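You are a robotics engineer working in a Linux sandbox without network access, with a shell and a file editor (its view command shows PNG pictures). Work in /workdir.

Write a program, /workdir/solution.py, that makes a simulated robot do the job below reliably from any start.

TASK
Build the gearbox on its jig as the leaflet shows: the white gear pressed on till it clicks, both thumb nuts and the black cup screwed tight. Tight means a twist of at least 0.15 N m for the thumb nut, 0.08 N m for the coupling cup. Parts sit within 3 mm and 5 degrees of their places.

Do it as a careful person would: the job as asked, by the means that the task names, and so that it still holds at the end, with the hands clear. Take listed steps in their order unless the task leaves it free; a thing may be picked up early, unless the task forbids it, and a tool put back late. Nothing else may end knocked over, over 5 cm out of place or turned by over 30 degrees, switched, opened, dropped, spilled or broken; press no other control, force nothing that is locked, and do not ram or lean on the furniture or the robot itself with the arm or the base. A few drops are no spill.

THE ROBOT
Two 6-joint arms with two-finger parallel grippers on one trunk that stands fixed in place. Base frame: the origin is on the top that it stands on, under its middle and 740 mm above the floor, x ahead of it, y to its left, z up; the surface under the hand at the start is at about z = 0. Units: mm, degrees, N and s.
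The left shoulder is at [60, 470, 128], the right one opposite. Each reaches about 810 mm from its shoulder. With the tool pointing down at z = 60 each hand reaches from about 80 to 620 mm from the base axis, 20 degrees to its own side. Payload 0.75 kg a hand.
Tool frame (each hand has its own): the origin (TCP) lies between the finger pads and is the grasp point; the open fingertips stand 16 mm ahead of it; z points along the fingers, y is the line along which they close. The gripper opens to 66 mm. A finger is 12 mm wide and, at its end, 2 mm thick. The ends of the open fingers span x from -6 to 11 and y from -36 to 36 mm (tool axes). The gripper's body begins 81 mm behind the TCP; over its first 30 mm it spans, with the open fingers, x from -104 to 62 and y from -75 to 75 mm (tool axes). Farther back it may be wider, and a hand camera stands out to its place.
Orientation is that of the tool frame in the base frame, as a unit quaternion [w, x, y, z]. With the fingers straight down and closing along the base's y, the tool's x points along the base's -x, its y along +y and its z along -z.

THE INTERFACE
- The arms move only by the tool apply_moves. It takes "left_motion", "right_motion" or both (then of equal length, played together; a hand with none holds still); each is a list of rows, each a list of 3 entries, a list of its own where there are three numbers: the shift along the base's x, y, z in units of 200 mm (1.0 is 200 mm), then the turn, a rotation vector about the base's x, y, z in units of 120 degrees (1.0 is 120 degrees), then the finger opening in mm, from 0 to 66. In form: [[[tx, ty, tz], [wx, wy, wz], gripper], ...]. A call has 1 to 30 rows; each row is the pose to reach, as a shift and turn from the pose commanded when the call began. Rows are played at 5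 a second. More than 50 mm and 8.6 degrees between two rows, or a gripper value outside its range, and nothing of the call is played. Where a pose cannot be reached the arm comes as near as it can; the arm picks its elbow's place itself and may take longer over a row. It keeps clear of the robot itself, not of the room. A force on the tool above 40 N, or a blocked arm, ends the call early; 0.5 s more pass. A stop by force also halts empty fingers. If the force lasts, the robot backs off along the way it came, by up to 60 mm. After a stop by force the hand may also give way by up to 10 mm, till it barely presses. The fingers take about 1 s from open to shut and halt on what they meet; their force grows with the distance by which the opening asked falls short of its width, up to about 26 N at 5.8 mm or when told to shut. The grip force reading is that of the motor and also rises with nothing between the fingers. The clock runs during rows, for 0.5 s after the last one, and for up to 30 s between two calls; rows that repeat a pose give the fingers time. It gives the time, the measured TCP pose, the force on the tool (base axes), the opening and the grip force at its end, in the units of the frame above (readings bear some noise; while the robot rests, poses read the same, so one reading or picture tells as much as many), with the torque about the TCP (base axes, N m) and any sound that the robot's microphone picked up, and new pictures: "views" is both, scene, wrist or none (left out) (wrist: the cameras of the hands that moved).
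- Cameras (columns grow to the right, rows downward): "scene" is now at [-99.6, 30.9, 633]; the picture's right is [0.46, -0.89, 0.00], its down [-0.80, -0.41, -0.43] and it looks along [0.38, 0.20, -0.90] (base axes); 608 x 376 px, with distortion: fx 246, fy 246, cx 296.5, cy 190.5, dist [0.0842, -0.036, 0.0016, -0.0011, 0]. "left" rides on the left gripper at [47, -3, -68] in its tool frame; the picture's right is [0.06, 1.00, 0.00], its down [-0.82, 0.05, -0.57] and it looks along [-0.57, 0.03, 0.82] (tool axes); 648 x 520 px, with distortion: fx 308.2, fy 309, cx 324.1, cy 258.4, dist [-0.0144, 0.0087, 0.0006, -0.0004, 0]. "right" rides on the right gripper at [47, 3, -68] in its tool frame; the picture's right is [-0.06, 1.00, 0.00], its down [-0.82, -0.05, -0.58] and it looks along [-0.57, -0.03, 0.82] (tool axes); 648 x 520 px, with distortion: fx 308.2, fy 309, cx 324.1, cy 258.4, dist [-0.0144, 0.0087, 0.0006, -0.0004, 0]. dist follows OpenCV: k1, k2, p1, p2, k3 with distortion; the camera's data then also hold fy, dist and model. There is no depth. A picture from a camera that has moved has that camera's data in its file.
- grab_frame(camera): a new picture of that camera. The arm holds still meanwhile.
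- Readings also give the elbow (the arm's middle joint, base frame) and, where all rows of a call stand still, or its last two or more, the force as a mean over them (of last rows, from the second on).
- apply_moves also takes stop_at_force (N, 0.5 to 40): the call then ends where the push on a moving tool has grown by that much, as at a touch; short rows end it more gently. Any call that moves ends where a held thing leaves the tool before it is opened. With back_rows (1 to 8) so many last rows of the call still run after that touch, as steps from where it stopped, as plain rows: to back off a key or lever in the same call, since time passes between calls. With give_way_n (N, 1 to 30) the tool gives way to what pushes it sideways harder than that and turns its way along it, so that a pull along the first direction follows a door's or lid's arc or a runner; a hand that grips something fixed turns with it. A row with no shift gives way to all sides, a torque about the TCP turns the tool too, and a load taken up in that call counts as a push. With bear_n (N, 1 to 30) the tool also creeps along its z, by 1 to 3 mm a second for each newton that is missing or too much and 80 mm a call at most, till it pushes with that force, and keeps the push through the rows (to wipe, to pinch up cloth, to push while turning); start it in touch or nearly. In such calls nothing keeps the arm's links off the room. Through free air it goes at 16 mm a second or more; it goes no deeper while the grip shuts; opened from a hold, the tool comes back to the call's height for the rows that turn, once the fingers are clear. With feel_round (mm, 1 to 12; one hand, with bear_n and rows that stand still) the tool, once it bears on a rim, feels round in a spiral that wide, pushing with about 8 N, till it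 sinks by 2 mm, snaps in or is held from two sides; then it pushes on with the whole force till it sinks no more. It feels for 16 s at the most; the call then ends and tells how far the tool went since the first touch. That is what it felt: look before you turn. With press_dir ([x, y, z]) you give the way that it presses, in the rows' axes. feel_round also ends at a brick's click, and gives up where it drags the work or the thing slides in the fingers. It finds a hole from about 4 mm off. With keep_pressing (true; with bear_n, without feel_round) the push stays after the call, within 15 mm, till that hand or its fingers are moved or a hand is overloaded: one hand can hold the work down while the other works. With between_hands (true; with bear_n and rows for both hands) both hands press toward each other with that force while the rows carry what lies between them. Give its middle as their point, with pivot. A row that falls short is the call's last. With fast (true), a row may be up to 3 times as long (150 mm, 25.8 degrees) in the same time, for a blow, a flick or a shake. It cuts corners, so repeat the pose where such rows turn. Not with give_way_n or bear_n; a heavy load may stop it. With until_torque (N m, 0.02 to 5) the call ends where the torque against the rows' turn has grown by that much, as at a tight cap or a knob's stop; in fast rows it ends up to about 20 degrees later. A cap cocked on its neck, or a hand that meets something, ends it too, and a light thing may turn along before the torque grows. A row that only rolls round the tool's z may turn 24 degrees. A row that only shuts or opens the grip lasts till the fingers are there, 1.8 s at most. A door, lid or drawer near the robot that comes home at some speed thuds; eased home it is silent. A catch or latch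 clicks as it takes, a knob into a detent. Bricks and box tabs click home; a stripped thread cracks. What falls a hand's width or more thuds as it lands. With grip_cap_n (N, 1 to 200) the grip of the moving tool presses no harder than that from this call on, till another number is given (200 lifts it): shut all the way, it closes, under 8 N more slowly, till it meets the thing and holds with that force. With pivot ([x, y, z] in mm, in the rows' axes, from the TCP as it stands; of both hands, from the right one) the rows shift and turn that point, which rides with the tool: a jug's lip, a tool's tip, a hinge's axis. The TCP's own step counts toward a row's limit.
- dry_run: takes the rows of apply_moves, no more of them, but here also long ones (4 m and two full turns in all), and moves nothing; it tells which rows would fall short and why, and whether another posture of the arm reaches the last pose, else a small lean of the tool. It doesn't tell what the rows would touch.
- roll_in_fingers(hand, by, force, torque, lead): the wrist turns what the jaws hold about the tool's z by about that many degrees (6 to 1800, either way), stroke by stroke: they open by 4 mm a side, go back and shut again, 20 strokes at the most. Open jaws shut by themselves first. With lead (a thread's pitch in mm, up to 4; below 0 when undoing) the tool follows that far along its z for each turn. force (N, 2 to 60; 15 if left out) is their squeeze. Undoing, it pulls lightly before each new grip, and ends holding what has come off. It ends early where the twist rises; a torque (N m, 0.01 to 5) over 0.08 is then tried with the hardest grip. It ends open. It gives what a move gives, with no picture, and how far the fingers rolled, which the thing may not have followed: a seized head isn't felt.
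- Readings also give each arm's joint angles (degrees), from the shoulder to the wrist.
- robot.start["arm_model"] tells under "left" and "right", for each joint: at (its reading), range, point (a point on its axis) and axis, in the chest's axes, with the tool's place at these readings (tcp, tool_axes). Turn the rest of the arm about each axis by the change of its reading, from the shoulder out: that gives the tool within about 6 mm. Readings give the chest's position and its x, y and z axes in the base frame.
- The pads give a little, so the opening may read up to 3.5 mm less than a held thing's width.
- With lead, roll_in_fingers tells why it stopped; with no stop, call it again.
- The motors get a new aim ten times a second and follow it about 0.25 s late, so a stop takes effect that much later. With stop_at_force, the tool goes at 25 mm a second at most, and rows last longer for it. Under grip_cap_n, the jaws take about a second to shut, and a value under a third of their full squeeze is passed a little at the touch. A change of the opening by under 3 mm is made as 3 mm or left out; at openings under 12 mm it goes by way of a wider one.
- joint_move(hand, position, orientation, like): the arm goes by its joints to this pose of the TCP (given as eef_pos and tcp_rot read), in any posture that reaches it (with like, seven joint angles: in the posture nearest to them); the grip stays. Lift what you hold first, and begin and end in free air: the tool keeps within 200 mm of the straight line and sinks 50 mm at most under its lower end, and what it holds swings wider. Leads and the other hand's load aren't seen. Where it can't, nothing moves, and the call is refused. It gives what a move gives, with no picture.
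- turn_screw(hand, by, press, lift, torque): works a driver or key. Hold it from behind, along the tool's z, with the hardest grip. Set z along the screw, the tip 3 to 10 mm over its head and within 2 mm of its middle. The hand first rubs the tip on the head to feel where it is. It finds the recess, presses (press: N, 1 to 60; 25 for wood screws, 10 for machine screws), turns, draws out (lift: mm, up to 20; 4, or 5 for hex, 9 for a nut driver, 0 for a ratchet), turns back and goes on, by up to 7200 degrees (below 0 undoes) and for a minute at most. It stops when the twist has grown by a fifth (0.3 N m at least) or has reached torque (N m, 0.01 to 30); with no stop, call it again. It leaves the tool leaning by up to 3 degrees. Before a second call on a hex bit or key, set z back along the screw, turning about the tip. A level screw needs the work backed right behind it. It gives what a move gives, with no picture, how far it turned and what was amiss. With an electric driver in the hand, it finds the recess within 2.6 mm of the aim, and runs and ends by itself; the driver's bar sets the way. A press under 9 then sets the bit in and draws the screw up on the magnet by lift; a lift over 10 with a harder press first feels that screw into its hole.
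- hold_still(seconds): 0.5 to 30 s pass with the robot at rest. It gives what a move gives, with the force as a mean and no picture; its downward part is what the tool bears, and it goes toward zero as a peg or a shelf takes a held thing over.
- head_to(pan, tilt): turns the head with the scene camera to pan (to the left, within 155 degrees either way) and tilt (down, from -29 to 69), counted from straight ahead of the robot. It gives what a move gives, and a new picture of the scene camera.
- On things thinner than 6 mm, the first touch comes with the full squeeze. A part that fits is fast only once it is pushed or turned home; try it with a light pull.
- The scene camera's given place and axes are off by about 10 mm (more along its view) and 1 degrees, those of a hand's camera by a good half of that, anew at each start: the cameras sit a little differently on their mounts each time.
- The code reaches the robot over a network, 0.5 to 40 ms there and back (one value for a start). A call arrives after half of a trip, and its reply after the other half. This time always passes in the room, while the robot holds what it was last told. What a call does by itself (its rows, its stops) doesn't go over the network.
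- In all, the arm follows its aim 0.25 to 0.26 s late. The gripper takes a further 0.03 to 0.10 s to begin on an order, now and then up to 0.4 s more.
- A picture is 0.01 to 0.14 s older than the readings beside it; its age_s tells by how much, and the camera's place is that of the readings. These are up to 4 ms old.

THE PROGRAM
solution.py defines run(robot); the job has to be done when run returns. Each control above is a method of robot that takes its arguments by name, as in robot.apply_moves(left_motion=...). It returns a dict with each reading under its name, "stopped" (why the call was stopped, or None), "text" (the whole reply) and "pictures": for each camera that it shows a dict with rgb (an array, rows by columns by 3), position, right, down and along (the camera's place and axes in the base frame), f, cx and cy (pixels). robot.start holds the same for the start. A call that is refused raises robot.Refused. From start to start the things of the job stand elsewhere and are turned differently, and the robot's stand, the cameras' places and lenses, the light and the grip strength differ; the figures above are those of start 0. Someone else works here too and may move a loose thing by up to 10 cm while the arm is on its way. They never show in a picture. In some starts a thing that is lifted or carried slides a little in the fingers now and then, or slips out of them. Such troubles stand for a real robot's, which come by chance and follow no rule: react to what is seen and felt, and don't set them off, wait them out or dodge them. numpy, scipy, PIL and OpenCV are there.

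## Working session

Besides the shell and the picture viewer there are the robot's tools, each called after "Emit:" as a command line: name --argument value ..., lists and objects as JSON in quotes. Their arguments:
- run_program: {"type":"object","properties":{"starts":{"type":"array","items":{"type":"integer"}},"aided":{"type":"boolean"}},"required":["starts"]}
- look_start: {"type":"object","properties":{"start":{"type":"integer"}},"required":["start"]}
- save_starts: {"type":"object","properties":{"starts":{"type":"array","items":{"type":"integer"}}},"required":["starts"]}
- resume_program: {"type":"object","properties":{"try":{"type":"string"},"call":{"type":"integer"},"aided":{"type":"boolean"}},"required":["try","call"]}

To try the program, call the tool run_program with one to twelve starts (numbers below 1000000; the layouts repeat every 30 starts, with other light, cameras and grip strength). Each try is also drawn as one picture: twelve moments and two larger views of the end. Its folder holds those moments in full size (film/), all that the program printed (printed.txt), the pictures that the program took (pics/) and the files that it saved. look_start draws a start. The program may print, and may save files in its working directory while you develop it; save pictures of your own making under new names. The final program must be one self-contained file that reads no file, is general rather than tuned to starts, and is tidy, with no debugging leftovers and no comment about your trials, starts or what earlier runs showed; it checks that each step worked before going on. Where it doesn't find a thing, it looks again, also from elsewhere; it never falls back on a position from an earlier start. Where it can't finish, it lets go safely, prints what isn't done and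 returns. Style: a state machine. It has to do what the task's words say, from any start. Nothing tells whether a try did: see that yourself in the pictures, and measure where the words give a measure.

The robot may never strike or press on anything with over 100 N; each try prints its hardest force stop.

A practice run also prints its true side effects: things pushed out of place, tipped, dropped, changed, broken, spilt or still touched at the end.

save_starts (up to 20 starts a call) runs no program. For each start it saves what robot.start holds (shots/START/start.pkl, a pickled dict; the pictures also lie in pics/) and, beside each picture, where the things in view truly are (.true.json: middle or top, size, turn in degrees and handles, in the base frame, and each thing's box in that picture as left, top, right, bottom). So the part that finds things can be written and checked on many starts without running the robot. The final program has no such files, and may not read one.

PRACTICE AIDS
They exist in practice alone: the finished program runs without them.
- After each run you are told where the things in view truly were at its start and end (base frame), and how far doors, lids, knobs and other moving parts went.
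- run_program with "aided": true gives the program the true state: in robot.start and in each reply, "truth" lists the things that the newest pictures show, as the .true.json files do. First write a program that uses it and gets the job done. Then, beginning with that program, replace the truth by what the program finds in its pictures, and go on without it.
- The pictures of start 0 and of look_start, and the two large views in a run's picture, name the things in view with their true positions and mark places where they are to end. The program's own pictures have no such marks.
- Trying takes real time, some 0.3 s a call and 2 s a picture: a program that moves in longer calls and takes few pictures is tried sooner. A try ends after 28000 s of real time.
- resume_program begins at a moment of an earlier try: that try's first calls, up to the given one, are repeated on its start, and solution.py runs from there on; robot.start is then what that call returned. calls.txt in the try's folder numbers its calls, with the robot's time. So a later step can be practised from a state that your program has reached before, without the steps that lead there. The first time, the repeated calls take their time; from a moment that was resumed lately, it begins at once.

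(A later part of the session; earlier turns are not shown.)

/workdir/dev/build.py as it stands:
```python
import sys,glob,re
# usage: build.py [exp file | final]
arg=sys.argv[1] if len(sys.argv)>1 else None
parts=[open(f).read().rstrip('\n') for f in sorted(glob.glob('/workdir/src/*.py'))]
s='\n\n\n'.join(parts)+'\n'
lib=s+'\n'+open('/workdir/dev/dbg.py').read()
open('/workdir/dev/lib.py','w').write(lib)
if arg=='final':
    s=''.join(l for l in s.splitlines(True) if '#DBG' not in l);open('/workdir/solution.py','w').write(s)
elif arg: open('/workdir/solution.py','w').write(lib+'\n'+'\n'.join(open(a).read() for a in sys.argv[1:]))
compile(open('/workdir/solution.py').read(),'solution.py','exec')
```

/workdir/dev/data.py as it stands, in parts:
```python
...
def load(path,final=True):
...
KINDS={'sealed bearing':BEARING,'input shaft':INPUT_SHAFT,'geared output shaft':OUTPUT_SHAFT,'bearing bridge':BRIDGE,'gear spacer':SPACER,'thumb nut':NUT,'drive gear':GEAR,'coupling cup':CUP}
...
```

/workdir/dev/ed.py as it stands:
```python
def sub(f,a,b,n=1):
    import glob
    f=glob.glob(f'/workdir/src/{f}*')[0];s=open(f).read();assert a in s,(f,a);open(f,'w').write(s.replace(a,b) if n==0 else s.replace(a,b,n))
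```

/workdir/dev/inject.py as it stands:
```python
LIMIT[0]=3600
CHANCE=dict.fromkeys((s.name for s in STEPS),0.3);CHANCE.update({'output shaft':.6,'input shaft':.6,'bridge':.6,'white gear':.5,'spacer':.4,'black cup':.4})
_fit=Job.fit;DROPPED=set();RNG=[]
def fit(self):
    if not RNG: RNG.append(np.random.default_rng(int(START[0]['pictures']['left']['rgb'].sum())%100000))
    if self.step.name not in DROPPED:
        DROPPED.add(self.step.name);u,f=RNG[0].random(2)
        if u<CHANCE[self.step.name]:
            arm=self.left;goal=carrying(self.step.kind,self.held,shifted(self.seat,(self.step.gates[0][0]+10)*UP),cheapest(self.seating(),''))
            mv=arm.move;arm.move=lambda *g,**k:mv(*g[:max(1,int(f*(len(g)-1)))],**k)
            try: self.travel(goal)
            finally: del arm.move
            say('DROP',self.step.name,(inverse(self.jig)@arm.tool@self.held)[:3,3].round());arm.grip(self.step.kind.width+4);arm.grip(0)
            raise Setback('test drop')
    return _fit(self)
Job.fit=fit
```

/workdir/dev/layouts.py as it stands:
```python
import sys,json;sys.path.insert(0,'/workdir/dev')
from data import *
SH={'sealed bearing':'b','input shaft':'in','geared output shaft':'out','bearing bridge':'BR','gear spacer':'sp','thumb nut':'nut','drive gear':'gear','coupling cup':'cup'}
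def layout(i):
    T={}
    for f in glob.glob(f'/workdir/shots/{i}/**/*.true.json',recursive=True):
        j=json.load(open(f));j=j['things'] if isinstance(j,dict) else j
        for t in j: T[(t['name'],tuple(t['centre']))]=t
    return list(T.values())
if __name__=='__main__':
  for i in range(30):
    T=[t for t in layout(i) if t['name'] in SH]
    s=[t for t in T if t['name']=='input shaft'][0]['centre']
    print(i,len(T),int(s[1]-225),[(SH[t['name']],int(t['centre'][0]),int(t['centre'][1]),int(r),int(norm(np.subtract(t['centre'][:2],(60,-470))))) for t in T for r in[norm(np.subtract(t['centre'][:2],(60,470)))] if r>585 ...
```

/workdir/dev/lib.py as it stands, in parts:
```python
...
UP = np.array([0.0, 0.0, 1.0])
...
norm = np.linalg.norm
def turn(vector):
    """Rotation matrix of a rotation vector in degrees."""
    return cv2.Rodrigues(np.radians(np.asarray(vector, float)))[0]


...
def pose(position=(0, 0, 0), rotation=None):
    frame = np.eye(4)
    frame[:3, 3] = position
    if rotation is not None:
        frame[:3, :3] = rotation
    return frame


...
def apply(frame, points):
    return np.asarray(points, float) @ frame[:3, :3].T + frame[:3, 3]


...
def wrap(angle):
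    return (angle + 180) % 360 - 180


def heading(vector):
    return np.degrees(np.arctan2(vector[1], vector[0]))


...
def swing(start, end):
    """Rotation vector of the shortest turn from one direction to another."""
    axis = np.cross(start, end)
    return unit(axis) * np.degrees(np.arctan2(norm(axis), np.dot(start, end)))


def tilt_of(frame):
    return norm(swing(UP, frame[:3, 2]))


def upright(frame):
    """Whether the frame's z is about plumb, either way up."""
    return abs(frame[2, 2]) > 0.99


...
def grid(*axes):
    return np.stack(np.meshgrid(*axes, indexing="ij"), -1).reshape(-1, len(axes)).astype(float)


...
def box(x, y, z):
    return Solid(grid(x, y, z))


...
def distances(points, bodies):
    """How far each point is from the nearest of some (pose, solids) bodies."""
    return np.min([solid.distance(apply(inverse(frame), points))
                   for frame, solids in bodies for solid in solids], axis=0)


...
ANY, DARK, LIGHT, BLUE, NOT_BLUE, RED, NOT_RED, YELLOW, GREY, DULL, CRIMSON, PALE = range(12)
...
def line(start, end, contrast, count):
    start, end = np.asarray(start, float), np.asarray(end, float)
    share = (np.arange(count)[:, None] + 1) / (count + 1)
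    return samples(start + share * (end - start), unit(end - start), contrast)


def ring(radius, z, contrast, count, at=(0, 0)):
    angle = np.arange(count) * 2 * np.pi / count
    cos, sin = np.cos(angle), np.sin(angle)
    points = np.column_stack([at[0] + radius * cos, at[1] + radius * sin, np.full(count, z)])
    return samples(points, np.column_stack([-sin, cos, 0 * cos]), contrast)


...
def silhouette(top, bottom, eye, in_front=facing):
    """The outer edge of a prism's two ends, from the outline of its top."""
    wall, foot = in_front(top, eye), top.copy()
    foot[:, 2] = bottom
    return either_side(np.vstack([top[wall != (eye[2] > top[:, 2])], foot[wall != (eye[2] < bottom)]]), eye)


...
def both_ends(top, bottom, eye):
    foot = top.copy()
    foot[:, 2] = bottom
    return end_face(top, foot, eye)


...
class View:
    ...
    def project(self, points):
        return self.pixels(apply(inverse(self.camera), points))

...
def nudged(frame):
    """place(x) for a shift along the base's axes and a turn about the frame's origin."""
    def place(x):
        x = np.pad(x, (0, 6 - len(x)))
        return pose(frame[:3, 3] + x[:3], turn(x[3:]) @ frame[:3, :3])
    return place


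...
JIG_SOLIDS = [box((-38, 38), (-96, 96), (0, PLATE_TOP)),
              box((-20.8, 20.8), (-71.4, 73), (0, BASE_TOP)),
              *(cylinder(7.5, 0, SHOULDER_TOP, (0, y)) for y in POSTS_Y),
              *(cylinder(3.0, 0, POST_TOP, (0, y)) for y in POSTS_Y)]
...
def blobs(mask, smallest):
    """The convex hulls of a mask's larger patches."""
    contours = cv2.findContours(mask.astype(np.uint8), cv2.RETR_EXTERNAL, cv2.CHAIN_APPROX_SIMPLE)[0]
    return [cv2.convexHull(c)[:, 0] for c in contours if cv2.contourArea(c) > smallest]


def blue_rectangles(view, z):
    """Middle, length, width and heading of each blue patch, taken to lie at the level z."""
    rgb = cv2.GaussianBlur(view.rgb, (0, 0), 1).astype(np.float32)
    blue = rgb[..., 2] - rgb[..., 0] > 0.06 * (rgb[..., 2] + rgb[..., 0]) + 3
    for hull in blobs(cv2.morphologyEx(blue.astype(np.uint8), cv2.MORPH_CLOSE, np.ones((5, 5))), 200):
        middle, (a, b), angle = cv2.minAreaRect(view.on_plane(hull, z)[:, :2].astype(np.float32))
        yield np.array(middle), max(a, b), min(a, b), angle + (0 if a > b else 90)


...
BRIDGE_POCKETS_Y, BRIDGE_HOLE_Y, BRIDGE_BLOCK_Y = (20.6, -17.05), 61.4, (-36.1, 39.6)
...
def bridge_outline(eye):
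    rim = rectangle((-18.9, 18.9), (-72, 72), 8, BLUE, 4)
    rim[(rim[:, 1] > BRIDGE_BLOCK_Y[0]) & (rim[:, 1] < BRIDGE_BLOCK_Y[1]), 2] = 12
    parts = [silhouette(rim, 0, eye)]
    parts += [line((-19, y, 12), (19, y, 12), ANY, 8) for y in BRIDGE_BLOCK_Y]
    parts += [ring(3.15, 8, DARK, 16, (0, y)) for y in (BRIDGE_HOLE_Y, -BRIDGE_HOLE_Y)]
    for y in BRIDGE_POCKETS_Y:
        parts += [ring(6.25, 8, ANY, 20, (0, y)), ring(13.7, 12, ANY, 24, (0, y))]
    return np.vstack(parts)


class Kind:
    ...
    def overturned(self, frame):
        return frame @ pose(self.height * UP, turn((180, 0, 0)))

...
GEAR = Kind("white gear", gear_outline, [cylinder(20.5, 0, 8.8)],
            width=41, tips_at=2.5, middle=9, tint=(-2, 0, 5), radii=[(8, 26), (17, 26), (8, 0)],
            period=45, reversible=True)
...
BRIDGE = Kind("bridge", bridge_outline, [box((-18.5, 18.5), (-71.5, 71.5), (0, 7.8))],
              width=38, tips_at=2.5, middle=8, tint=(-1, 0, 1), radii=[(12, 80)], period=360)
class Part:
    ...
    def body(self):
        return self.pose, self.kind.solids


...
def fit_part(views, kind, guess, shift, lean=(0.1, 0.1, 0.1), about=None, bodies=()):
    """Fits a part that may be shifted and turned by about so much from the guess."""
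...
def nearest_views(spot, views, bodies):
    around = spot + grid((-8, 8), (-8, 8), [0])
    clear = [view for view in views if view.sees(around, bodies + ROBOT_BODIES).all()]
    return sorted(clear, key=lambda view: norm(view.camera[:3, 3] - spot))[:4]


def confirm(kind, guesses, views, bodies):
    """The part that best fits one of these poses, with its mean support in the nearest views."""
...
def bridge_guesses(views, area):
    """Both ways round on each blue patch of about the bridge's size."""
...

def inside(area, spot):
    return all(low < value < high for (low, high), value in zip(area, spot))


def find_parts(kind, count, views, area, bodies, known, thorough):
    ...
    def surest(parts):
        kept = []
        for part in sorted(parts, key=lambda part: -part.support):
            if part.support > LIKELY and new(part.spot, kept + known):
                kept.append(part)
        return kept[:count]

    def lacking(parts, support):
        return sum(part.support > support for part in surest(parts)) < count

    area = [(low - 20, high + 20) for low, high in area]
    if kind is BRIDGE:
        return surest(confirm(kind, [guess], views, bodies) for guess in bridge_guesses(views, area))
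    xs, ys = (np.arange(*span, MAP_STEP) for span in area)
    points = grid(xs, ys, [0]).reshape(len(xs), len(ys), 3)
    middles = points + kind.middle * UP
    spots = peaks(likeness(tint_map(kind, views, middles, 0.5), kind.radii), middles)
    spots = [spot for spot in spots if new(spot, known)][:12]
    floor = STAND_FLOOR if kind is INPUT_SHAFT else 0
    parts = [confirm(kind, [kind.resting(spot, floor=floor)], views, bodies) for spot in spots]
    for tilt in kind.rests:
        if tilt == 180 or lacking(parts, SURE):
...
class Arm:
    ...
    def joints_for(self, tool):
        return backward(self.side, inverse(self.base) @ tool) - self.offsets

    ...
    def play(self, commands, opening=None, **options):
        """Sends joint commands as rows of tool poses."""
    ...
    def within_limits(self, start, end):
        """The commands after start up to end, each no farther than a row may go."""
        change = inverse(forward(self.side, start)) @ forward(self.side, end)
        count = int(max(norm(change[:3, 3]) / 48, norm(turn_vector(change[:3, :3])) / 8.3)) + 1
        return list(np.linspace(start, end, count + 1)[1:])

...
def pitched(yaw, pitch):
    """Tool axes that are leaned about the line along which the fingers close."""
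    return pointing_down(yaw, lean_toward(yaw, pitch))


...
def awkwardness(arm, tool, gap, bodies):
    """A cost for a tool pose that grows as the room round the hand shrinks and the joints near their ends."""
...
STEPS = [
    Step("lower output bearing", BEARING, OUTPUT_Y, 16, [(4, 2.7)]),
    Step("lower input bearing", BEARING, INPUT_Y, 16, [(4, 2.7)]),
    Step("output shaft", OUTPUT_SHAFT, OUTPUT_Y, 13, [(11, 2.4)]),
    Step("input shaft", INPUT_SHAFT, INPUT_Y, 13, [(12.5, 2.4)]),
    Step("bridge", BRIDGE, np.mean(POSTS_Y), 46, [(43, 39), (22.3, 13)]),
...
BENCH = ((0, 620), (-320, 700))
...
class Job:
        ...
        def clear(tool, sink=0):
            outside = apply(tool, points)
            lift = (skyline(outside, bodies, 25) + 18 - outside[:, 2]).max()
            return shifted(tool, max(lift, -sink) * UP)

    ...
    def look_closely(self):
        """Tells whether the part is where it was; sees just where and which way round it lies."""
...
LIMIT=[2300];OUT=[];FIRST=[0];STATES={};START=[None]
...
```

View /workdir/v/a.png

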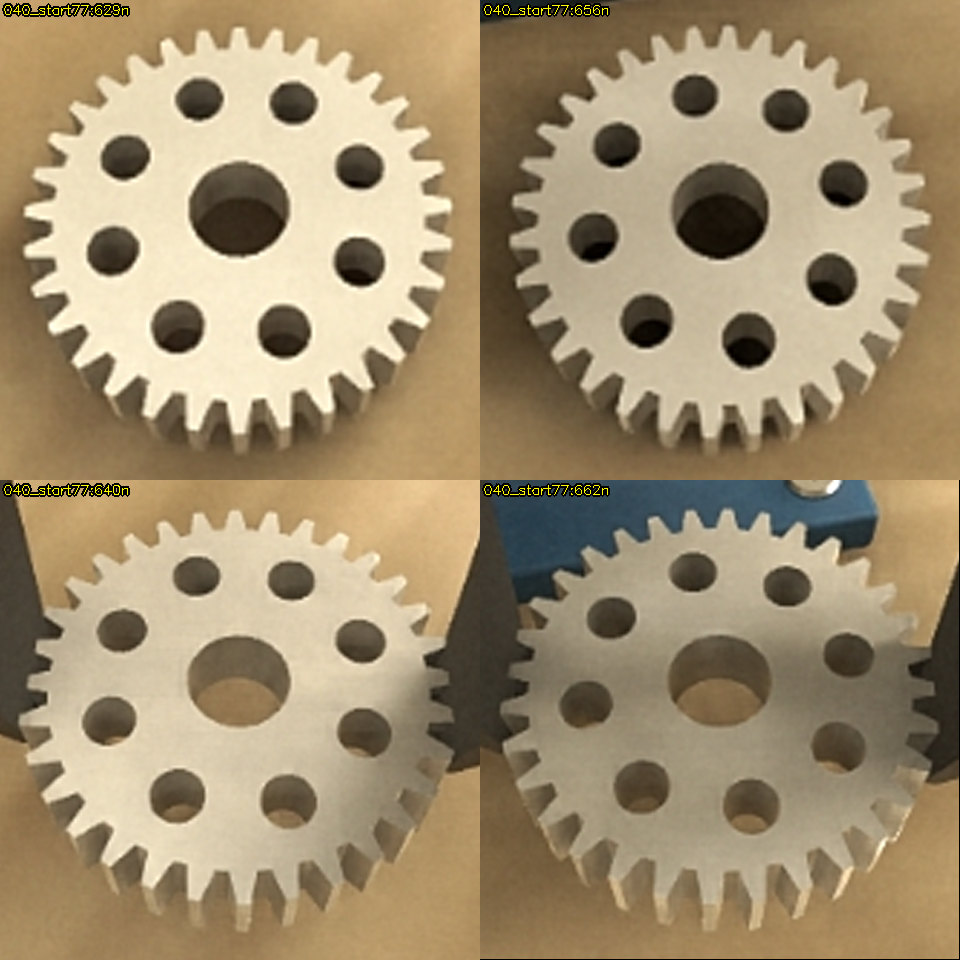

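```bash
cd /workdir && export OMP_NUM_THREADS=1; cp -r src old/src_040; python - <<'E'
import sys;sys.path.insert(0,'dev')
from ed import sub
sub('30','''def blue_rectangles(view, z):
    """Middle, length, width and heading of each blue patch, taken to lie at the level z."""
    rgb = cv2.GaussianBlur(view.rgb, (0, 0), 1).astype(np.float32)
    blue = rgb[..., 2] - rgb[..., 0] > 0.06 * (rgb[..., 2] + rgb[..., 0]) + 3
    for hull in blobs(cv2.morphologyEx(blue.astype(np.uint8), cv2.MORPH_CLOSE, np.ones((5, 5))), 200):
''','''def blue_mask(view):
    rgb = cv2.GaussianBlur(view.rgb, (0, 0), 1).astype(np.float32)
    blue = rgb[..., 2] - rgb[..., 0] > 0.06 * (rgb[..., 2] + rgb[..., 0]) + 3
    return cv2.morphologyEx(blue.astype(np.uint8), cv2.MORPH_CLOSE, np.ones((5, 5)))


def blue_rectangles(view, z):
    """Middle, length, width and heading of each blue patch, taken to lie at the level z."""
    for hull in blobs(blue_mask(view), 200):
''')
sub('30','cv2.findContours(mask.astype(np.uint8), ','cv2.findContours(mask, ')
sub('35','''    parts = [silhouette(rim, 0, eye)]
    parts += [line((-19, y, 12), (19, y, 12), ANY, 8) for y in BRIDGE_BLOCK_Y]
    parts += [ring(3.15, 8, DARK, 16, (0, y)) for y in (BRIDGE_HOLE_Y, -BRIDGE_HOLE_Y)]
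    for y in BRIDGE_POCKETS_Y:
        parts += [ring(6.25, 8, ANY, 20, (0, y)), ring(13.7, 12, ANY, 24, (0, y))]
    return np.vstack(parts)
''','''    holes = np.vstack([*(ring(3.15, 8, DARK, 16, (0, y)) for y in (BRIDGE_HOLE_Y, -BRIDGE_HOLE_Y)),
                       *(ring(6.25, 8, ANY, 20, (0, y)) for y in BRIDGE_POCKETS_Y)])
    parts = [silhouette(rim, 0, eye), both_ends(holes, 0, eye)]
    if eye[2] > 0:
        parts += [line((-19, y, 12), (19, y, 12), ANY, 8) for y in BRIDGE_BLOCK_Y]
        parts += [ring(13.7, 12, ANY, 24, (0, y)) for y in BRIDGE_POCKETS_Y]
    return np.vstack(parts)
''')
sub('37','''def inside(area, spot):''','''def bridge_map(view, jig):
    """For each pixel 1 where it may show the bridge, -1 where not, and 0 where it doesn't tell."""
    def covered(frame, solids):
        mask = np.zeros(view.rgb.shape[:2], np.float32)
        for solid in solids:
            corners = view.project(apply(frame, solid.corners))
            cv2.fillConvexPoly(mask, cv2.convexHull(corners.astype(np.int32)), 1)
        return mask

    return np.where(blue_mask(view), 1 - covered(jig, JIG_SOLIDS[:1]),
                    covered(view.tool, view.fingers[:2]) - 1)


def bridge_askew(views, area, bodies):
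    """The bridge however it lies: poses are bred until they cover the most blue in all views."""
    maps = [cv2.blur(bridge_map(view, bodies[0][0]), (5, 5)) for view in views]
    probes = grid((-23, -15, 15, 23), (-76, -68, -45, -20, 0, 20, 45, 68, 76), [0])
    weights = np.where((abs(probes) < (19, 72, 1)).all(1), 1, -0.5)

    def fittest(poses, count):
        points = poses[:, None, :3, 3] + probes @ np.swapaxes(poses[:, :3, :3], 1, 2)
        cover = sum(cv2.remap(blue, view.project(points).astype(np.float32), None, cv2.INTER_LINEAR)
                    for view, blue in zip(views, maps))
        return poses[np.argsort(cover @ weights + points[..., 2].min(1).clip(None, 0))[-count:]]

    places = grid(*(np.arange(*span, 14) for span in area), (6, 30, 60))
    poses = np.vstack([fittest(np.array([pose(place, level) for place in places]), 8)
                       for level in (turn(yaw * UP) for yaw in range(0, 180, 15))])
    chance = np.random.default_rng(0)
    for size in np.geomspace(12, 1, 14):
        steps = chance.normal(0, size, (len(poses), 40, 6)) * np.linspace(0, 1, 40)[:, None]
        poses = fittest(np.array([nudged(parent)(step) for parent, some in zip(poses, steps)
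                                  for step in some]), 60)
    views = nearest_views(poses[-1, :3, 3] + 5 * UP, views, bodies) or views

    def refined(half_turn):
        frame = poses[-1] @ pose(rotation=turn(half_turn)) @ pose(-5 * UP)
        for shift, lean in (((5, 8, 7), (5, 12, 3)), ((2, 2, 2), (3, 3, 1))):
            fit = fit_part(views, BRIDGE, frame, shift, lean, frame, bodies)
            frame = fit.pose
        return fit

    fit = max(map(refined, 180 * np.eye(4)[:, :3]), key=lambda fit: fit.evidence)
    return Part(BRIDGE, fit.pose, fit.support)


def inside(area, spot):''')
sub('37','''        return surest(confirm(kind, [guess], views, bodies) for guess in bridge_guesses(views, area))
''','''        parts = [confirm(kind, [guess], views, bodies) for guess in bridge_guesses(views, area)]
        return surest(parts + [bridge_askew(views, area, bodies)] if thorough else parts)
''')
E
python dev/build.py; cat > dev/t26.py <<'E'
import sys,time;sys.path.insert(0,'dev')
from data import *
import lib
_fp=lib.fit_part;R=[]
def fp(*a,**k): f=_fp(*a,**k);R.append(f);return f
lib.fit_part=fp
for run in sys.argv[1:]:
    d=load(run);S=sorted(d['states'])
    for a,b in list(zip(S,S[1:])):
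        st=d['states'][a]
        if st['state']!='search' or st['steps']!=8: continue
        V=[v for v in d['V'] if a<v.call<=b];K={k.name:k for k in KINDS.values()}
        bodies=[(d['jig'],JIG_SOLIDS)]+[(p[1],K[p[0]].solids) for p in st['fitted']]
        t=[t for v in V for t in v.truth if t['name']=='bearing bridge'][0];c=apply(d['W'],t['centre'])
        sets=[]
        if st['part']: sets.append((V[:4],[(x-180,x+180) for x in st['part'][1][:2,3]]));V=V[4:]
        if len(V)>4: sets.append((V,BENCH))
        for V,area in sets:
            t0=time.time();R.clear();p=bridge_askew(V,area,bodies)
            print(run,a,len(V),'err',(apply(p.pose,6*UP)-c).round(1),'tilt',round(tilt_of(p.pose)),t['tilt'],'yaw',round(wrap(heading(p.pose[:3,1])-heading(d['jig'][:3,0]))),t['yaw'],round(p.support,2),[(round(float(f.support),2),round(f.evidence)) for f in R[1::2]],round(time.time()-t0))
        if not st['part']: break
E
(python dev/t26.py 040_start61 040_start63 040_start66 040_start65 > /tmp/a.txt 2>&1 &  python dev/t26.py 040_start75 040_start79 040_start69 040_start76 > /tmp/b.txt 2>&1; wait); cat /tmp/a.txt /tmp/b.txt
```

```text
040_start61 230 4 err [-0.7  0.4  1.3] tilt 1 0 yaw 59 -122.0 0.77 [(0.75, 225), (0.56, 105), (0.77, 330), (0.51, 101)] 4
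040_start61 230 19 err [-0.4  0.3  1.7] tilt 0 0 yaw 59 -122.0 0.72 [(0.59, 117), (0.5, 59), (0.72, 278), (0.6, 174)] 12
040_start61 280 19 err [ 0.1 -0.3  0.8] tilt 2 0 yaw 59 -122.0 0.76 [(0.7, 181), (0.55, 91), (0.76, 316), (0.62, 192)] 13
040_start63 235 4 err [-0.1  0.5  1.4] tilt 161 162 yaw 111 -70.0 0.7 [(0.65, 159), (0.7, 190), (0.42, 18), (0.43, 30)] 4
040_start63 235 19 err [0.  0.4 1.4] tilt 160 162 yaw 111 -70.0 0.69 [(0.64, 143), (0.69, 174), (0.42, 16), (0.43, 24)] 12
040_start63 285 19 err [-0.   0.7  1.1] tilt 164 162 yaw 110 -70.0 0.71 [(0.65, 144), (0.71, 178), (0.42, 13), (0.46, 46)] 13
040_start66 241 4 err [0.2 0.9 0.6] tilt 31 31 yaw 137 -43.0 0.71 [(0.47, 48), (0.62, 146), (0.46, 56), (0.71, 284)] 4
040_start66 241 19 err [0.3 0.5 0.6] tilt 31 31 yaw 137 -43.0 0.71 [(0.38, -10), (0.6, 115), (0.6, 166), (0.71, 253)] 11
040_start66 290 19 err [0.4 0.6 0.4] tilt 31 31 yaw 137 -43.0 0.71 [(0.43, 18), (0.63, 130), (0.63, 182), (0.71, 246)] 12
040_start65 205 4 err [0.6 0.3 0.9] tilt 1 0 yaw 47 -133.0 0.85 [(0.8, 243), (0.59, 115), (0.85, 386), (0.68, 237)] 3
040_start75 495 4 err [ 0.6 -0.8  0.8] tilt 177 180 yaw 107 -73.0 0.76 [(0.63, 98), (0.76, 152), (0.34, -34), (0.45, 30)] 3
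040_start75 495 19 err [ 0.1 -0.7  1.6] tilt 174 180 yaw 107 -73.0 0.72 [(0.61, 124), (0.72, 194), (0.45, 43), (0.51, 91)] 12
040_start75 546 4 err [ 0.8 -0.1  0.5] tilt 178 180 yaw 107 -73.0 0.64 [(0.55, 100), (0.64, 153), (0.38, -23), (0.44, 38)] 4
040_start75 546 19 err [ 1.1 -0.9 -0. ] tilt 171 180 yaw 107 -73.0 0.72 [(0.69, 180), (0.72, 204), (0.44, 37), (0.5, 87)] 12
040_start75 595 19 err [ 1.3 -1.5 -1.3] tilt 178 180 yaw 107 -73.0 0.74 [(0.62, 123), (0.74, 195), (0.39, -7), (0.45, 38)] 12
040_start79 247 4 err [-0.2 -0.7  1.8] tilt 176 180 yaw 105 -76.0 0.72 [(0.58, 76), (0.72, 139), (0.36, -27), (0.48, 47)] 3
040_start79 247 19 err [ 0.4 -0.4  0.6] tilt 177 180 yaw 105 -76.0 0.69 [(0.58, 106), (0.69, 172), (0.32, -72), (0.43, 25)] 13
040_start79 296 19 err [ 0.6 -0.5  1.1] tilt 177 180 yaw 105 -76.0 0.74 [(0.62, 132), (0.74, 203), (0.37, -24), (0.47, 55)] 12
040_start69 269 4 err [-0.  -0.1  2.2] tilt 2 0 yaw 77 -103.0 0.89 [(0.84, 285), (0.63, 148), (0.89, 445), (0.71, 282)] 4
040_start76 234 4 err [ 0.2 -0.1  2.3] tilt 1 0 yaw -21 159.0 0.92 [(0.8, 257), (0.6, 131), (0.92, 466), (0.73, 301)] 4
```

```bash
cd /workdir && export OMP_NUM_THREADS=1; python - <<'E'
import sys;sys.path.insert(0,'dev')
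from ed import sub
sub('37','''def confirm(kind, guesses, views, bodies):''','''def plausible(kind, frame, support, bodies):
    """A part whose support is lessened by how deep it would lie in the bench or in a body."""
    corners = apply(frame, kind.corners)
    sunk = -min(corners[:, 2].min(), distances(corners, bodies).min())
    return Part(kind, frame, support - 0.03 * max(0.0, sunk - 4))


def confirm(kind, guesses, views, bodies):''')
sub('37','''    return Part(kind, best.pose, np.mean([fit.support for fit in fits]))''','''    return plausible(kind, best.pose, np.mean([fit.support for fit in fits]), bodies)''')
sub('37','''        corners = apply(fit.pose, kind.corners)
        sunk = -min(corners[:, 2].min(), distances(corners, bodies).min())
        return Part(kind, fit.pose, fit.support - 0.1 - 0.03 * max(0.0, sunk - 4))
''','''        return plausible(kind, fit.pose, fit.support - 0.1, bodies)
''')
sub('37','return Part(BRIDGE, fit.pose, fit.support)','return plausible(BRIDGE, fit.pose, fit.support - 0.05, bodies)')
sub('35','''            period=45, reversible=True)''','''            period=45, rests=[90], reversible=True)''')
sub('40','''            self.play(commands[first:first + 22], opening)
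''','''            approach = self.within_limits(self.command, commands[first])
            self.play(approach + commands[first + 1:first + 22], opening)
''')
sub('50','''STEEPEST = 40
''','''GRIPPER_SOLIDS = [box((-35, 30), (-75, 75), (-111, -81)), box((30, 62), (-21, 21), (-100, -62)),
                  box((-105, -35), (-21, 21), (-116, -96))]
STEEPEST = 40
''')
sub('50','''    """The tool axes with which the fingers would close level and square on a part."""
    if part.kind is BRIDGE:
        yaws, pitches = heading(part.pose[:3, 1]) + np.array([0, 180]), range(-30, 31, 5)
    elif not upright(part.pose):
        yaws, pitches = heading(part.pose[:3, 2]) + np.array([0, 180]), range(-48, 49, 3)
    else:
        yaws, pitches = range(0, 360, 15), range(-40, 41, 10)
    return [pitched(yaw, pitch) for yaw in yaws for pitch in pitches]
''','''    """The tool axes with which the fingers would close square on a part."""
    axis, askew = part.pose[:3, 2], np.eye(3)
    if part.kind is BRIDGE:
        askew = askew if upright(part.pose) else turn(swing(UP, axis * np.sign(axis[2])))
        yaws, pitches = heading(askew.T @ part.pose[:3, 1]) + np.array([0, 180]), range(-50, 51, 5)
    elif not upright(part.pose):
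        yaws, pitches = heading(axis) + np.array([0, 180]), range(-48, 49, 3)
    else:
        yaws, pitches = range(0, 360, 15), range(-40, 41, 10)
    return [askew @ pitched(yaw, pitch) for yaw in yaws for pitch in pitches]
''')
sub('50','''    """A cost for a tool pose that grows as the room round the hand shrinks and the joints near their ends."""
''','''    """A tool pose's cost. It grows as the hand lacks room and as the joints near their ends."""
''')
sub('50','''    room = distances(points, bodies).min()
    if room < 0.5 or points[240:, 2].min() < 8:
        return np.inf
    return 2 * max(0.0, 8 - room) + 0.2 * max(0.0, 20 - room) + abs(arm.joints_for(tool)[5]) / 100
''','''    corners = np.vstack([apply(frame, solid.corners) for frame, solids in bodies for solid in solids])
    room = min(distances(points, bodies).min(), distances(corners, [(tool, GRIPPER_SOLIDS)]).min())
    if room < 0.5 or points[240:, 2].min() < 8:
        return np.inf
    joints = arm.joints_for(tool)
    strain = abs(joints[5]) / 100 + 4 * max(0.0, joints[2] - 157)
    return 2 * max(0.0, 8 - room) + 0.2 * max(0.0, 20 - room) + strain
''')
sub('60','self.visits[state] < 12','self.visits[state] < 16')
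sub('60','''        self.part, self.held, self.fastened = None, None, False
''','''        self.part, self.held, self.fastened, self.missed_at = None, None, False, np.zeros(3)
''')
sub('60','''        if not self.look_closely():
            print(f"{self.step.name}: the part isn't where it was")
            return self.search
''','''        found_again = norm(self.part.spot - self.missed_at) < 3
        if not self.look_closely() and not found_again:
            print(f"{self.step.name}: the part isn't where it was")
            self.missed_at = self.part.spot
            return self.search
''')
sub('60','''        pitch = min(range(-STEEPEST, STEEPEST + 1),
                    key=lambda pitch: tilt_of(pitched(0, pitch) @ held[:3, :3]))
''','''        steepest = 54 if kind is BRIDGE else STEEPEST
        tilt, pitch = min((tilt_of(pitched(0, pitch) @ held[:3, :3]), pitch)
                          for pitch in range(-steepest, steepest + 1))
''')
sub('60','''                crowding = max(0.0, 25 - distances(apply(tool @ held, edges), obstacles).min())
                cost = awkwardness(arm, tool, kind.width + 16, obstacles)
''','''                laid = apply(tool @ held, edges)
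                toppled = (laid - laid[:, 2:] * (tool @ held)[:3, 2]) * (1, 1, 0)
                crowding = max(0.0, 25 - distances(np.vstack([laid, toppled]), obstacles).min())
                cost = awkwardness(arm, tool, kind.width + 16, obstacles)
                if tilt > 25 and kind is not BRIDGE:  # it will be taken from the other side next
                    other_side = pose(spot + 25 * UP, pitched(yaw + 180, pitch))
                    cost += min(awkwardness(self.left, other_side, kind.width + 16, obstacles), 20)
''')
sub('60','''        self.visits["presses"] = 0
        self.loose.append(self.part)
''','''        if home and kind is GEAR:  # it clicks only with one side up
            self.part.pose = kind.overturned(fit.pose)
        self.visits["presses"] = 0
        self.loose.append(self.part)
''')
E
python dev/build.py; cat dev/fake.py | head -60
```

```text
import sys;sys.path.insert(0,'/workdir/dev')
import lib,os
from layouts import *
os.makedirs(f'/tmp/f{sys.argv[1]}',exist_ok=True);os.chdir(f'/tmp/f{sys.argv[1]}')
BY={v:k for k,v in NAMES.items()}
class Fake:
    class Refused(Exception): pass
    def __init__(s,i):
        s.start=pickle.load(open(f'/workdir/shots/{i}/start.pkl','rb'));s.start.pop('truth',None);s.cmd={};s.gap={'left':66,'right':66};s.t=0;s.worst={};s.q={}
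        for side in s.gap: a=Arm(s,side);s.cmd[side]=forward(side,a.command)
    def apply_moves(s,left_motion=None,right_motion=None,**o):
        side='left' if left_motion else 'right';rows=left_motion or right_motion;T0=prev=s.cmd[side];job=s.job;assert len(rows)<=30
        for sh,w,g in rows:
            T=pose(T0[:3,3]+200*np.array(sh),turn(120*np.array(w))@T0[:3,:3]);d=gap_between(prev,T);k=3 if o.get('fast') else 1
            assert norm(d[:3])<50*k and norm(d[3:])<8.6*k and 0<=g<=66,(d,g,TAG);prev=T;q=backward(side,T)
            m=min(69.9-q[1],177-q[2],q[2]-12,125-q[4],q[4]-7,174-abs(q[5]),110-abs(q[3]))
            if m<0: s.worst[side,TAG[0],'joint']=q.round()
            if 1:
                pts=apply(forward(side,q+sag(q)),hand_points(g));c=distances(pts,ROBOT_BODIES+s.walls).min()
                if c<3: s.worst[side,TAG[0],'room']=min(round(c),s.worst.get((side,TAG[0],'room'),9))
        if 'bear_n' in o: T=shifted(T,-4*UP)
        s.cmd[side]=T;s.gap[side]=g or (job.step.kind.width if side==job.arm.side and 'screw' not in TAG[0] or side=='left' else 39);s.t+=len(rows)*.2+.5
        r=dict(stopped='torque grew' if 'until_torque' in o else None,text='',time=s.t,pictures=s.start['pictures'],left_moment=[0,0,0.35],right_moment=[0,0,0])
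        if 'until_torque' in o:
            s.n=getattr(s,'n',0)+1
            pass
        for sd in s.gap:
            q=backward(sd,s.cmd[sd]);q=q+sag(q+sag(q));T=forward(sd,q);x,y,z,w=Rotation.from_matrix(T[:3,:3]).as_quat()
            r.update({sd+'_eef_pos':T[:3,3],sd+'_tcp_rot':[w,x,y,z],sd+'_joint angles':np.insert(q*np.where(MIRRORED&(sd=='left'),-1,1),2,0),sd+'_finger_gap':s.gap[sd],sd+'_wrist_force':[0,0,0]})
        return r
class F:
    def __init__(s,p): s.pose,s.support,s.share,s.x,s.evidence=p,.9,1,np.zeros(7),50
for i in (map(int,sys.argv[1:])):
    T=[t for t in layout(i) if 'leaflet' not in t['name']]+list(json.load(open('/workdir/dev/leaflets.json'))[str(i)].values());sh=[t for t in T if t['name']=='input shaft'][0]['centre'];J=pose((sh[0]-75,sh[1]-225,0))
    parts=[Part(KINDS[t['name']],KINDS[t['name']].resting(np.array(t['centre']),t['yaw']+90,33*(t['tilt']>9),t['foot_top_z'][0]*(t['tilt']<9))) for t in T if t['name'] in KINDS]
    if len(parts)<12: parts.append(Part(SPACER,pose((508,-45,0))))
    class Cal:
        def __init__(s,a,j): s.jig,s.sights,s.fingers,s.misses,s.x=J,[1]*5,1,abs,0
        add_fingers=add_sight=add_jig=lambda s,v:True
    lib.Calibration=Cal;lib.find_jig=lambda v:F(J);lib.Fit=lambda *a:F(J);lib.fit_part=lambda v,k,g,*a,**kw:F(g);lib.find_parts=lambda k,*a,**kw:[p for p in parts if p.kind is k]
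    LF=[t for t in T if t['name']=='gearbox leaflet'][0];lib.find_leaflets=lambda v,j:[(flat_pose(*LF['centre'][:2],LF['yaw']+90)@pose((-100,0,0)),[leaflet_solid((-214,214))]),(J@flat_pose(160,0),[leaflet_solid((-999,-440)),leaflet_solid((400,999))])]
    LOG.clear();VIEWS.clear();OUT.clear();rb=Fake(i);START[0]=rb.start;job=rb.job=Job(rb);t0=time.time()
    rb.walls=[(flat_pose(*t['centre'][:2],t['yaw']+90),[Solid(np.vstack([grid((-96,96),(-210,210),[0]),grid((38,96),(-210,210),[265])]))]) for t in T if 'leaflet' in t['name']]
    op=job.left.bear
    def bear(*a,**k): op(*a,**k);job.left.heard="snap"
    job.left.bear=bear
    import io,contextlib;b=io.StringIO()
    with contextlib.redirect_stdout(b): job.run()
    L=open('out.txt').read().splitlines();rel=[(L[k-1].split('set_down ')[1].rsplit(' ',1)[0]) for k,l in enumerate(L) if ' down ' in l and 'set_down' in L[k-1]]
    print(i,len(LOG),int(rb.t),int(time.time()-t0),b.getvalue().replace('The gearbox is built.\n','ok')[-200:],rel,rb.worst,flush=True)
```

```bash
cd /workdir && export OMP_NUM_THREADS=1; diff -rq src old/src_040; (timeout 550 python dev/fake.py 0 2 3 5 7 9 11 13 > /tmp/a.txt 2>&1 & timeout 550 python dev/fake.py 14 15 21 23 24 28 29 20 > /tmp/b.txt 2>&1; wait); cat /tmp/a.txt /tmp/b.txt | cut -c1-260
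```

```text
Files src/30_jig.py and old/src_040/30_jig.py differ
Files src/35_parts.py and old/src_040/35_parts.py differ
Files src/37_find.py and old/src_040/37_find.py differ
Files src/40_arm.py and old/src_040/40_arm.py differ
Files src/50_plan.py and old/src_040/50_plan.py differ
Files src/60_job.py and old/src_040/60_job.py differ
0 412 723 31 ok [] {}
2 444 784 35 ok ['bridge', 'second thumb nut'] {('right', 'screw black cup', 'joint'): array([ 55.,  28.,  95., 110.,  31.,  55.])}
3 437 779 30 ok ['black cup'] {('right', 'screw black cup', 'joint'): array([ 68.,  44.,  61.,  58.,   7., 120.])}
5 413 725 30 ok [] {}
7 432 765 30 ok ['bridge'] {}
9 488 885 41 ok ['bridge', 'second thumb nut', 'white gear', 'black cup'] {}
11 434 772 30 ok ['second thumb nut'] {}
13 485 881 46 ok ['bridge', 'upper input bearing', 'spacer', 'black cup'] {('right', 'screw black cup', 'joint'): array([ 55.,  28.,  95., 110.,  31.,  55.])}
14 419 744 27 ok [] {('right', 'screw black cup', 'joint'): array([ 68.,  44.,  61.,  58.,   7., 120.])}
15 452 812 34 ok ['bridge', 'spacer'] {}
21 450 809 39 ok ['bridge', 'spacer'] {}
23 419 741 28 ok [] {('right', 'screw black cup', 'joint'): array([ 68.,  44.,  61.,  58.,   7., 120.])}
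24 468 849 39 ok ['bridge', 'white gear', 'black cup'] {('right', 'screw black cup', 'joint'): array([ 58.,  25., 100., 113.,  32.,  51.])}
28 414 729 28 ok [] {}
29 449 803 35 ok ['bridge', 'black cup'] {}
20 432 765 31 ok ['second thumb nut'] {}
```

```bash
cd /workdir && export OMP_NUM_THREADS=1; cat > dev/t27.py <<'E'
import sys,time;sys.path.insert(0,'dev')
from data import *
for run in sys.argv[1:]:
    d=load(run);S=sorted(d['states']);n=0
    for a,b in list(zip(S,S[1:])):
        st=d['states'][a]
        if st['state']!='search' or st['steps']<=8 or not st['part'] or n>2: continue
        V=[v for v in d['V'] if a<v.call<=b][:4];K={k.name:k for k in KINDS.values()};n+=1
        bodies=[(d['jig'],JIG_SOLIDS)]+[(p[1],K[p[0]].solids) for p in st['fitted']]
        t=[t for v in d['V'] for t in v.truth if t['name']=='bearing bridge'][0];c=apply(d['W'],t['centre'])
        p=bridge_askew(V,[(x-180,x+180) for x in st['part'][1][:2,3]],bodies)
        print(run,a,len(V),'err',(apply(p.pose,6*UP)-c).round(1),'tilt',round(tilt_of(p.pose)),round(p.support,2))
E
python dev/t27.py 040_start64 040_start77 040_start75 040_start68 040_start69 040_start78
cat > dev/inject_bridge.py <<'E'
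LIMIT[0]=1500
CHANCE=dict.fromkeys((s.name for s in STEPS),0.0);CHANCE.update({'output shaft':.6,'input shaft':.6,'bridge':1})
del STEPS[5:]
E
python dev/build.py dev/inject.py dev/inject_bridge.py
```

```text
040_start64 97 4 err [-78.  287.2  12.6] tilt 174 0.16
040_start64 185 4 err [ 55.8 245.   68.3] tilt 30 0.47
040_start64 196 4 err [ 95.7 162.8  35.7] tilt 174 0.44
040_start77 74 4 err [-69.1  80.4  43.4] tilt 152 0.89
040_start75 126 4 err [ -0.5 264.6   1.8] tilt 171 0.3
040_start75 156 4 err [  2.1 317.4  -1.9] tilt 172 0.19
040_start75 185 4 err [  2.7 317.1  -2.6] tilt 176 0.5
040_start68 130 4 err [ 0.9 -0.2  0.4] tilt 2 0.8
040_start69 107 4 err [172.6 251.9   3.3] tilt 11 -0.03
040_start78 230 4 err [ 0.6 -0.6 -0.5] tilt 2 0.83
040_start78 241 4 err [-0.1 -1.3  0.4] tilt 0 0.8
```

```bash
cd /workdir && export OMP_NUM_THREADS=1; cat > dev/t27.py <<'E'
import sys,time;sys.path.insert(0,'dev')
from data import *
import lib
_fp=lib.fit_part;R=[]
def fp(*a,**k): f=_fp(*a,**k);R.append(f);return f
lib.fit_part=fp
for run in sys.argv[1:]:
    d=load(run);S=sorted(d['states']);n=0
    for a,b in list(zip(S,S[1:])):
        st=d['states'][a]
        if st['state']!='search' or st['steps']<8 or not st['part'] or (n>2 and st['steps']>8): continue
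        V=[v for v in d['V'] if a<v.call<=b][:4];K={k.name:k for k in KINDS.values()};n+=1
        bodies=[(d['jig'],JIG_SOLIDS)]+[(p[1],K[p[0]].solids) for p in st['fitted']]
        t=[t for v in V+d['V'] for t in v.truth if t['name']=='bearing bridge'][0];c=apply(d['W'],t['centre']);R.clear()
        p=bridge_askew(V,[(x-180,x+180) for x in st['part'][1][:2,3]],bodies);f=max(R[1::2],key=lambda f:f.evidence)
        print(run,a,len(V),'err',(apply(p.pose,6*UP)-c).round(),apply(p.pose,6*UP).round(),'tilt',round(tilt_of(p.pose)),round(p.support,2),'share',round(f.share,2),len(f.views),round(f.evidence),len(f.hits))
E
python dev/t27.py 040_start64 040_start77 040_start75 040_start68  > /tmp/a.txt & python dev/t27.py 040_start69 040_start78 040_start61 040_start63 040_start66 040_start79 > /tmp/b.txt; wait; cat /tmp/a.txt /tmp/b.txt
```

```text
040_start64 97 4 err [-78. 287.  13.] [367. 205.  19.] tilt 174 0.16 share 0.71 4 -90 463
040_start64 185 4 err [ 56. 245.  68.] [501. 163.  74.] tilt 30 0.47 share 0.75 1 20 170
040_start64 196 4 err [ 96. 163.  36.] [540.  81.  42.] tilt 174 0.44 share 1.0 1 14 162
040_start77 74 4 err [-69.  80.  43.] [294.  49.  49.] tilt 152 0.89 share 0.14 4 26 48
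040_start75 126 4 err [ -1. 265.   2.] [340. 187.   8.] tilt 171 0.3 share 0.27 4 -2 173
040_start75 156 4 err [  2. 317.  -2.] [343. 240.   4.] tilt 172 0.19 share 0.29 4 -12 180
040_start75 185 4 err [  3. 317.  -3.] [343. 240.   3.] tilt 176 0.5 share 0.09 4 19 58
040_start75 495 4 err [ 1. -1.  1.] [430. 139.   7.] tilt 177 0.71 share 0.86 3 152 419
040_start75 546 4 err [ 1. -0.  1.] [430. 139.   7.] tilt 178 0.59 share 1.0 4 153 648
040_start68 130 4 err [ 1. -0.  0.] [459. 162.   6.] tilt 2 0.8 share 0.81 2 166 366
040_start69 107 4 err [173. 252.   3.] [340.  74.   9.] tilt 11 -0.03 share 0.09 4 -20 73
040_start69 269 4 err [-0. -0.  2.] [191.  -2.   8.] tilt 2 0.84 share 1.0 4 445 904
040_start78 230 4 err [ 1. -1. -0.] [212. 157.   6.] tilt 2 0.83 share 0.87 2 190 393
040_start78 241 4 err [-0. -1.  0.] [211. 157.   6.] tilt 0 0.8 share 0.84 2 171 378
040_start61 230 4 err [-1.  0.  1.] [299.  62.  16.] tilt 1 0.72 share 1.0 4 330 904
040_start61 366 4 err [-0.  0.  2.] [299.  62.  17.] tilt 1 0.75 share 1.0 4 361 904
040_start63 73 4 err [ 2. -1.  1.] [353.  36.   7.] tilt 1 0.87 share 0.87 2 204 392
040_start63 124 4 err [161. 127.  27.] [513. 164.  33.] tilt 9 0.4 share 0.85 3 28 576
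040_start63 235 4 err [-0.  0.  1.] [399. 267.  14.] tilt 161 0.65 share 0.96 4 190 625
040_start66 105 4 err [-36.  76.  59.] [383. 120.  65.] tilt 156 0.41 share 1.0 1 9 162
040_start66 153 4 err [111. 135.  59.] [530. 178.  65.] tilt 26 0.32 share 0.86 2 -11 387
040_start66 241 4 err [0. 1. 1.] [381. 163.  43.] tilt 31 0.66 share 1.0 4 284 904
040_start79 185 4 err [-18.  92.  55.] [314.  33.  61.] tilt 21 0.29 share 0.71 2 -19 320
040_start79 247 4 err [-0. -1.  2.] [489. 214.   8.] tilt 176 0.67 share 0.89 3 139 433
```

```bash
cd /workdir && export OMP_NUM_THREADS=1; python - <<'E'
import sys;sys.path.insert(0,'dev')
from ed import sub
sub('37','fit.pose, fit.support - 0.05, bodies)','fit.pose, min(fit.support, fit.evidence / 140), bodies)')
E
python dev/build.py dev/inject.py dev/inject_bridge.py
```

```text
(no output)
```

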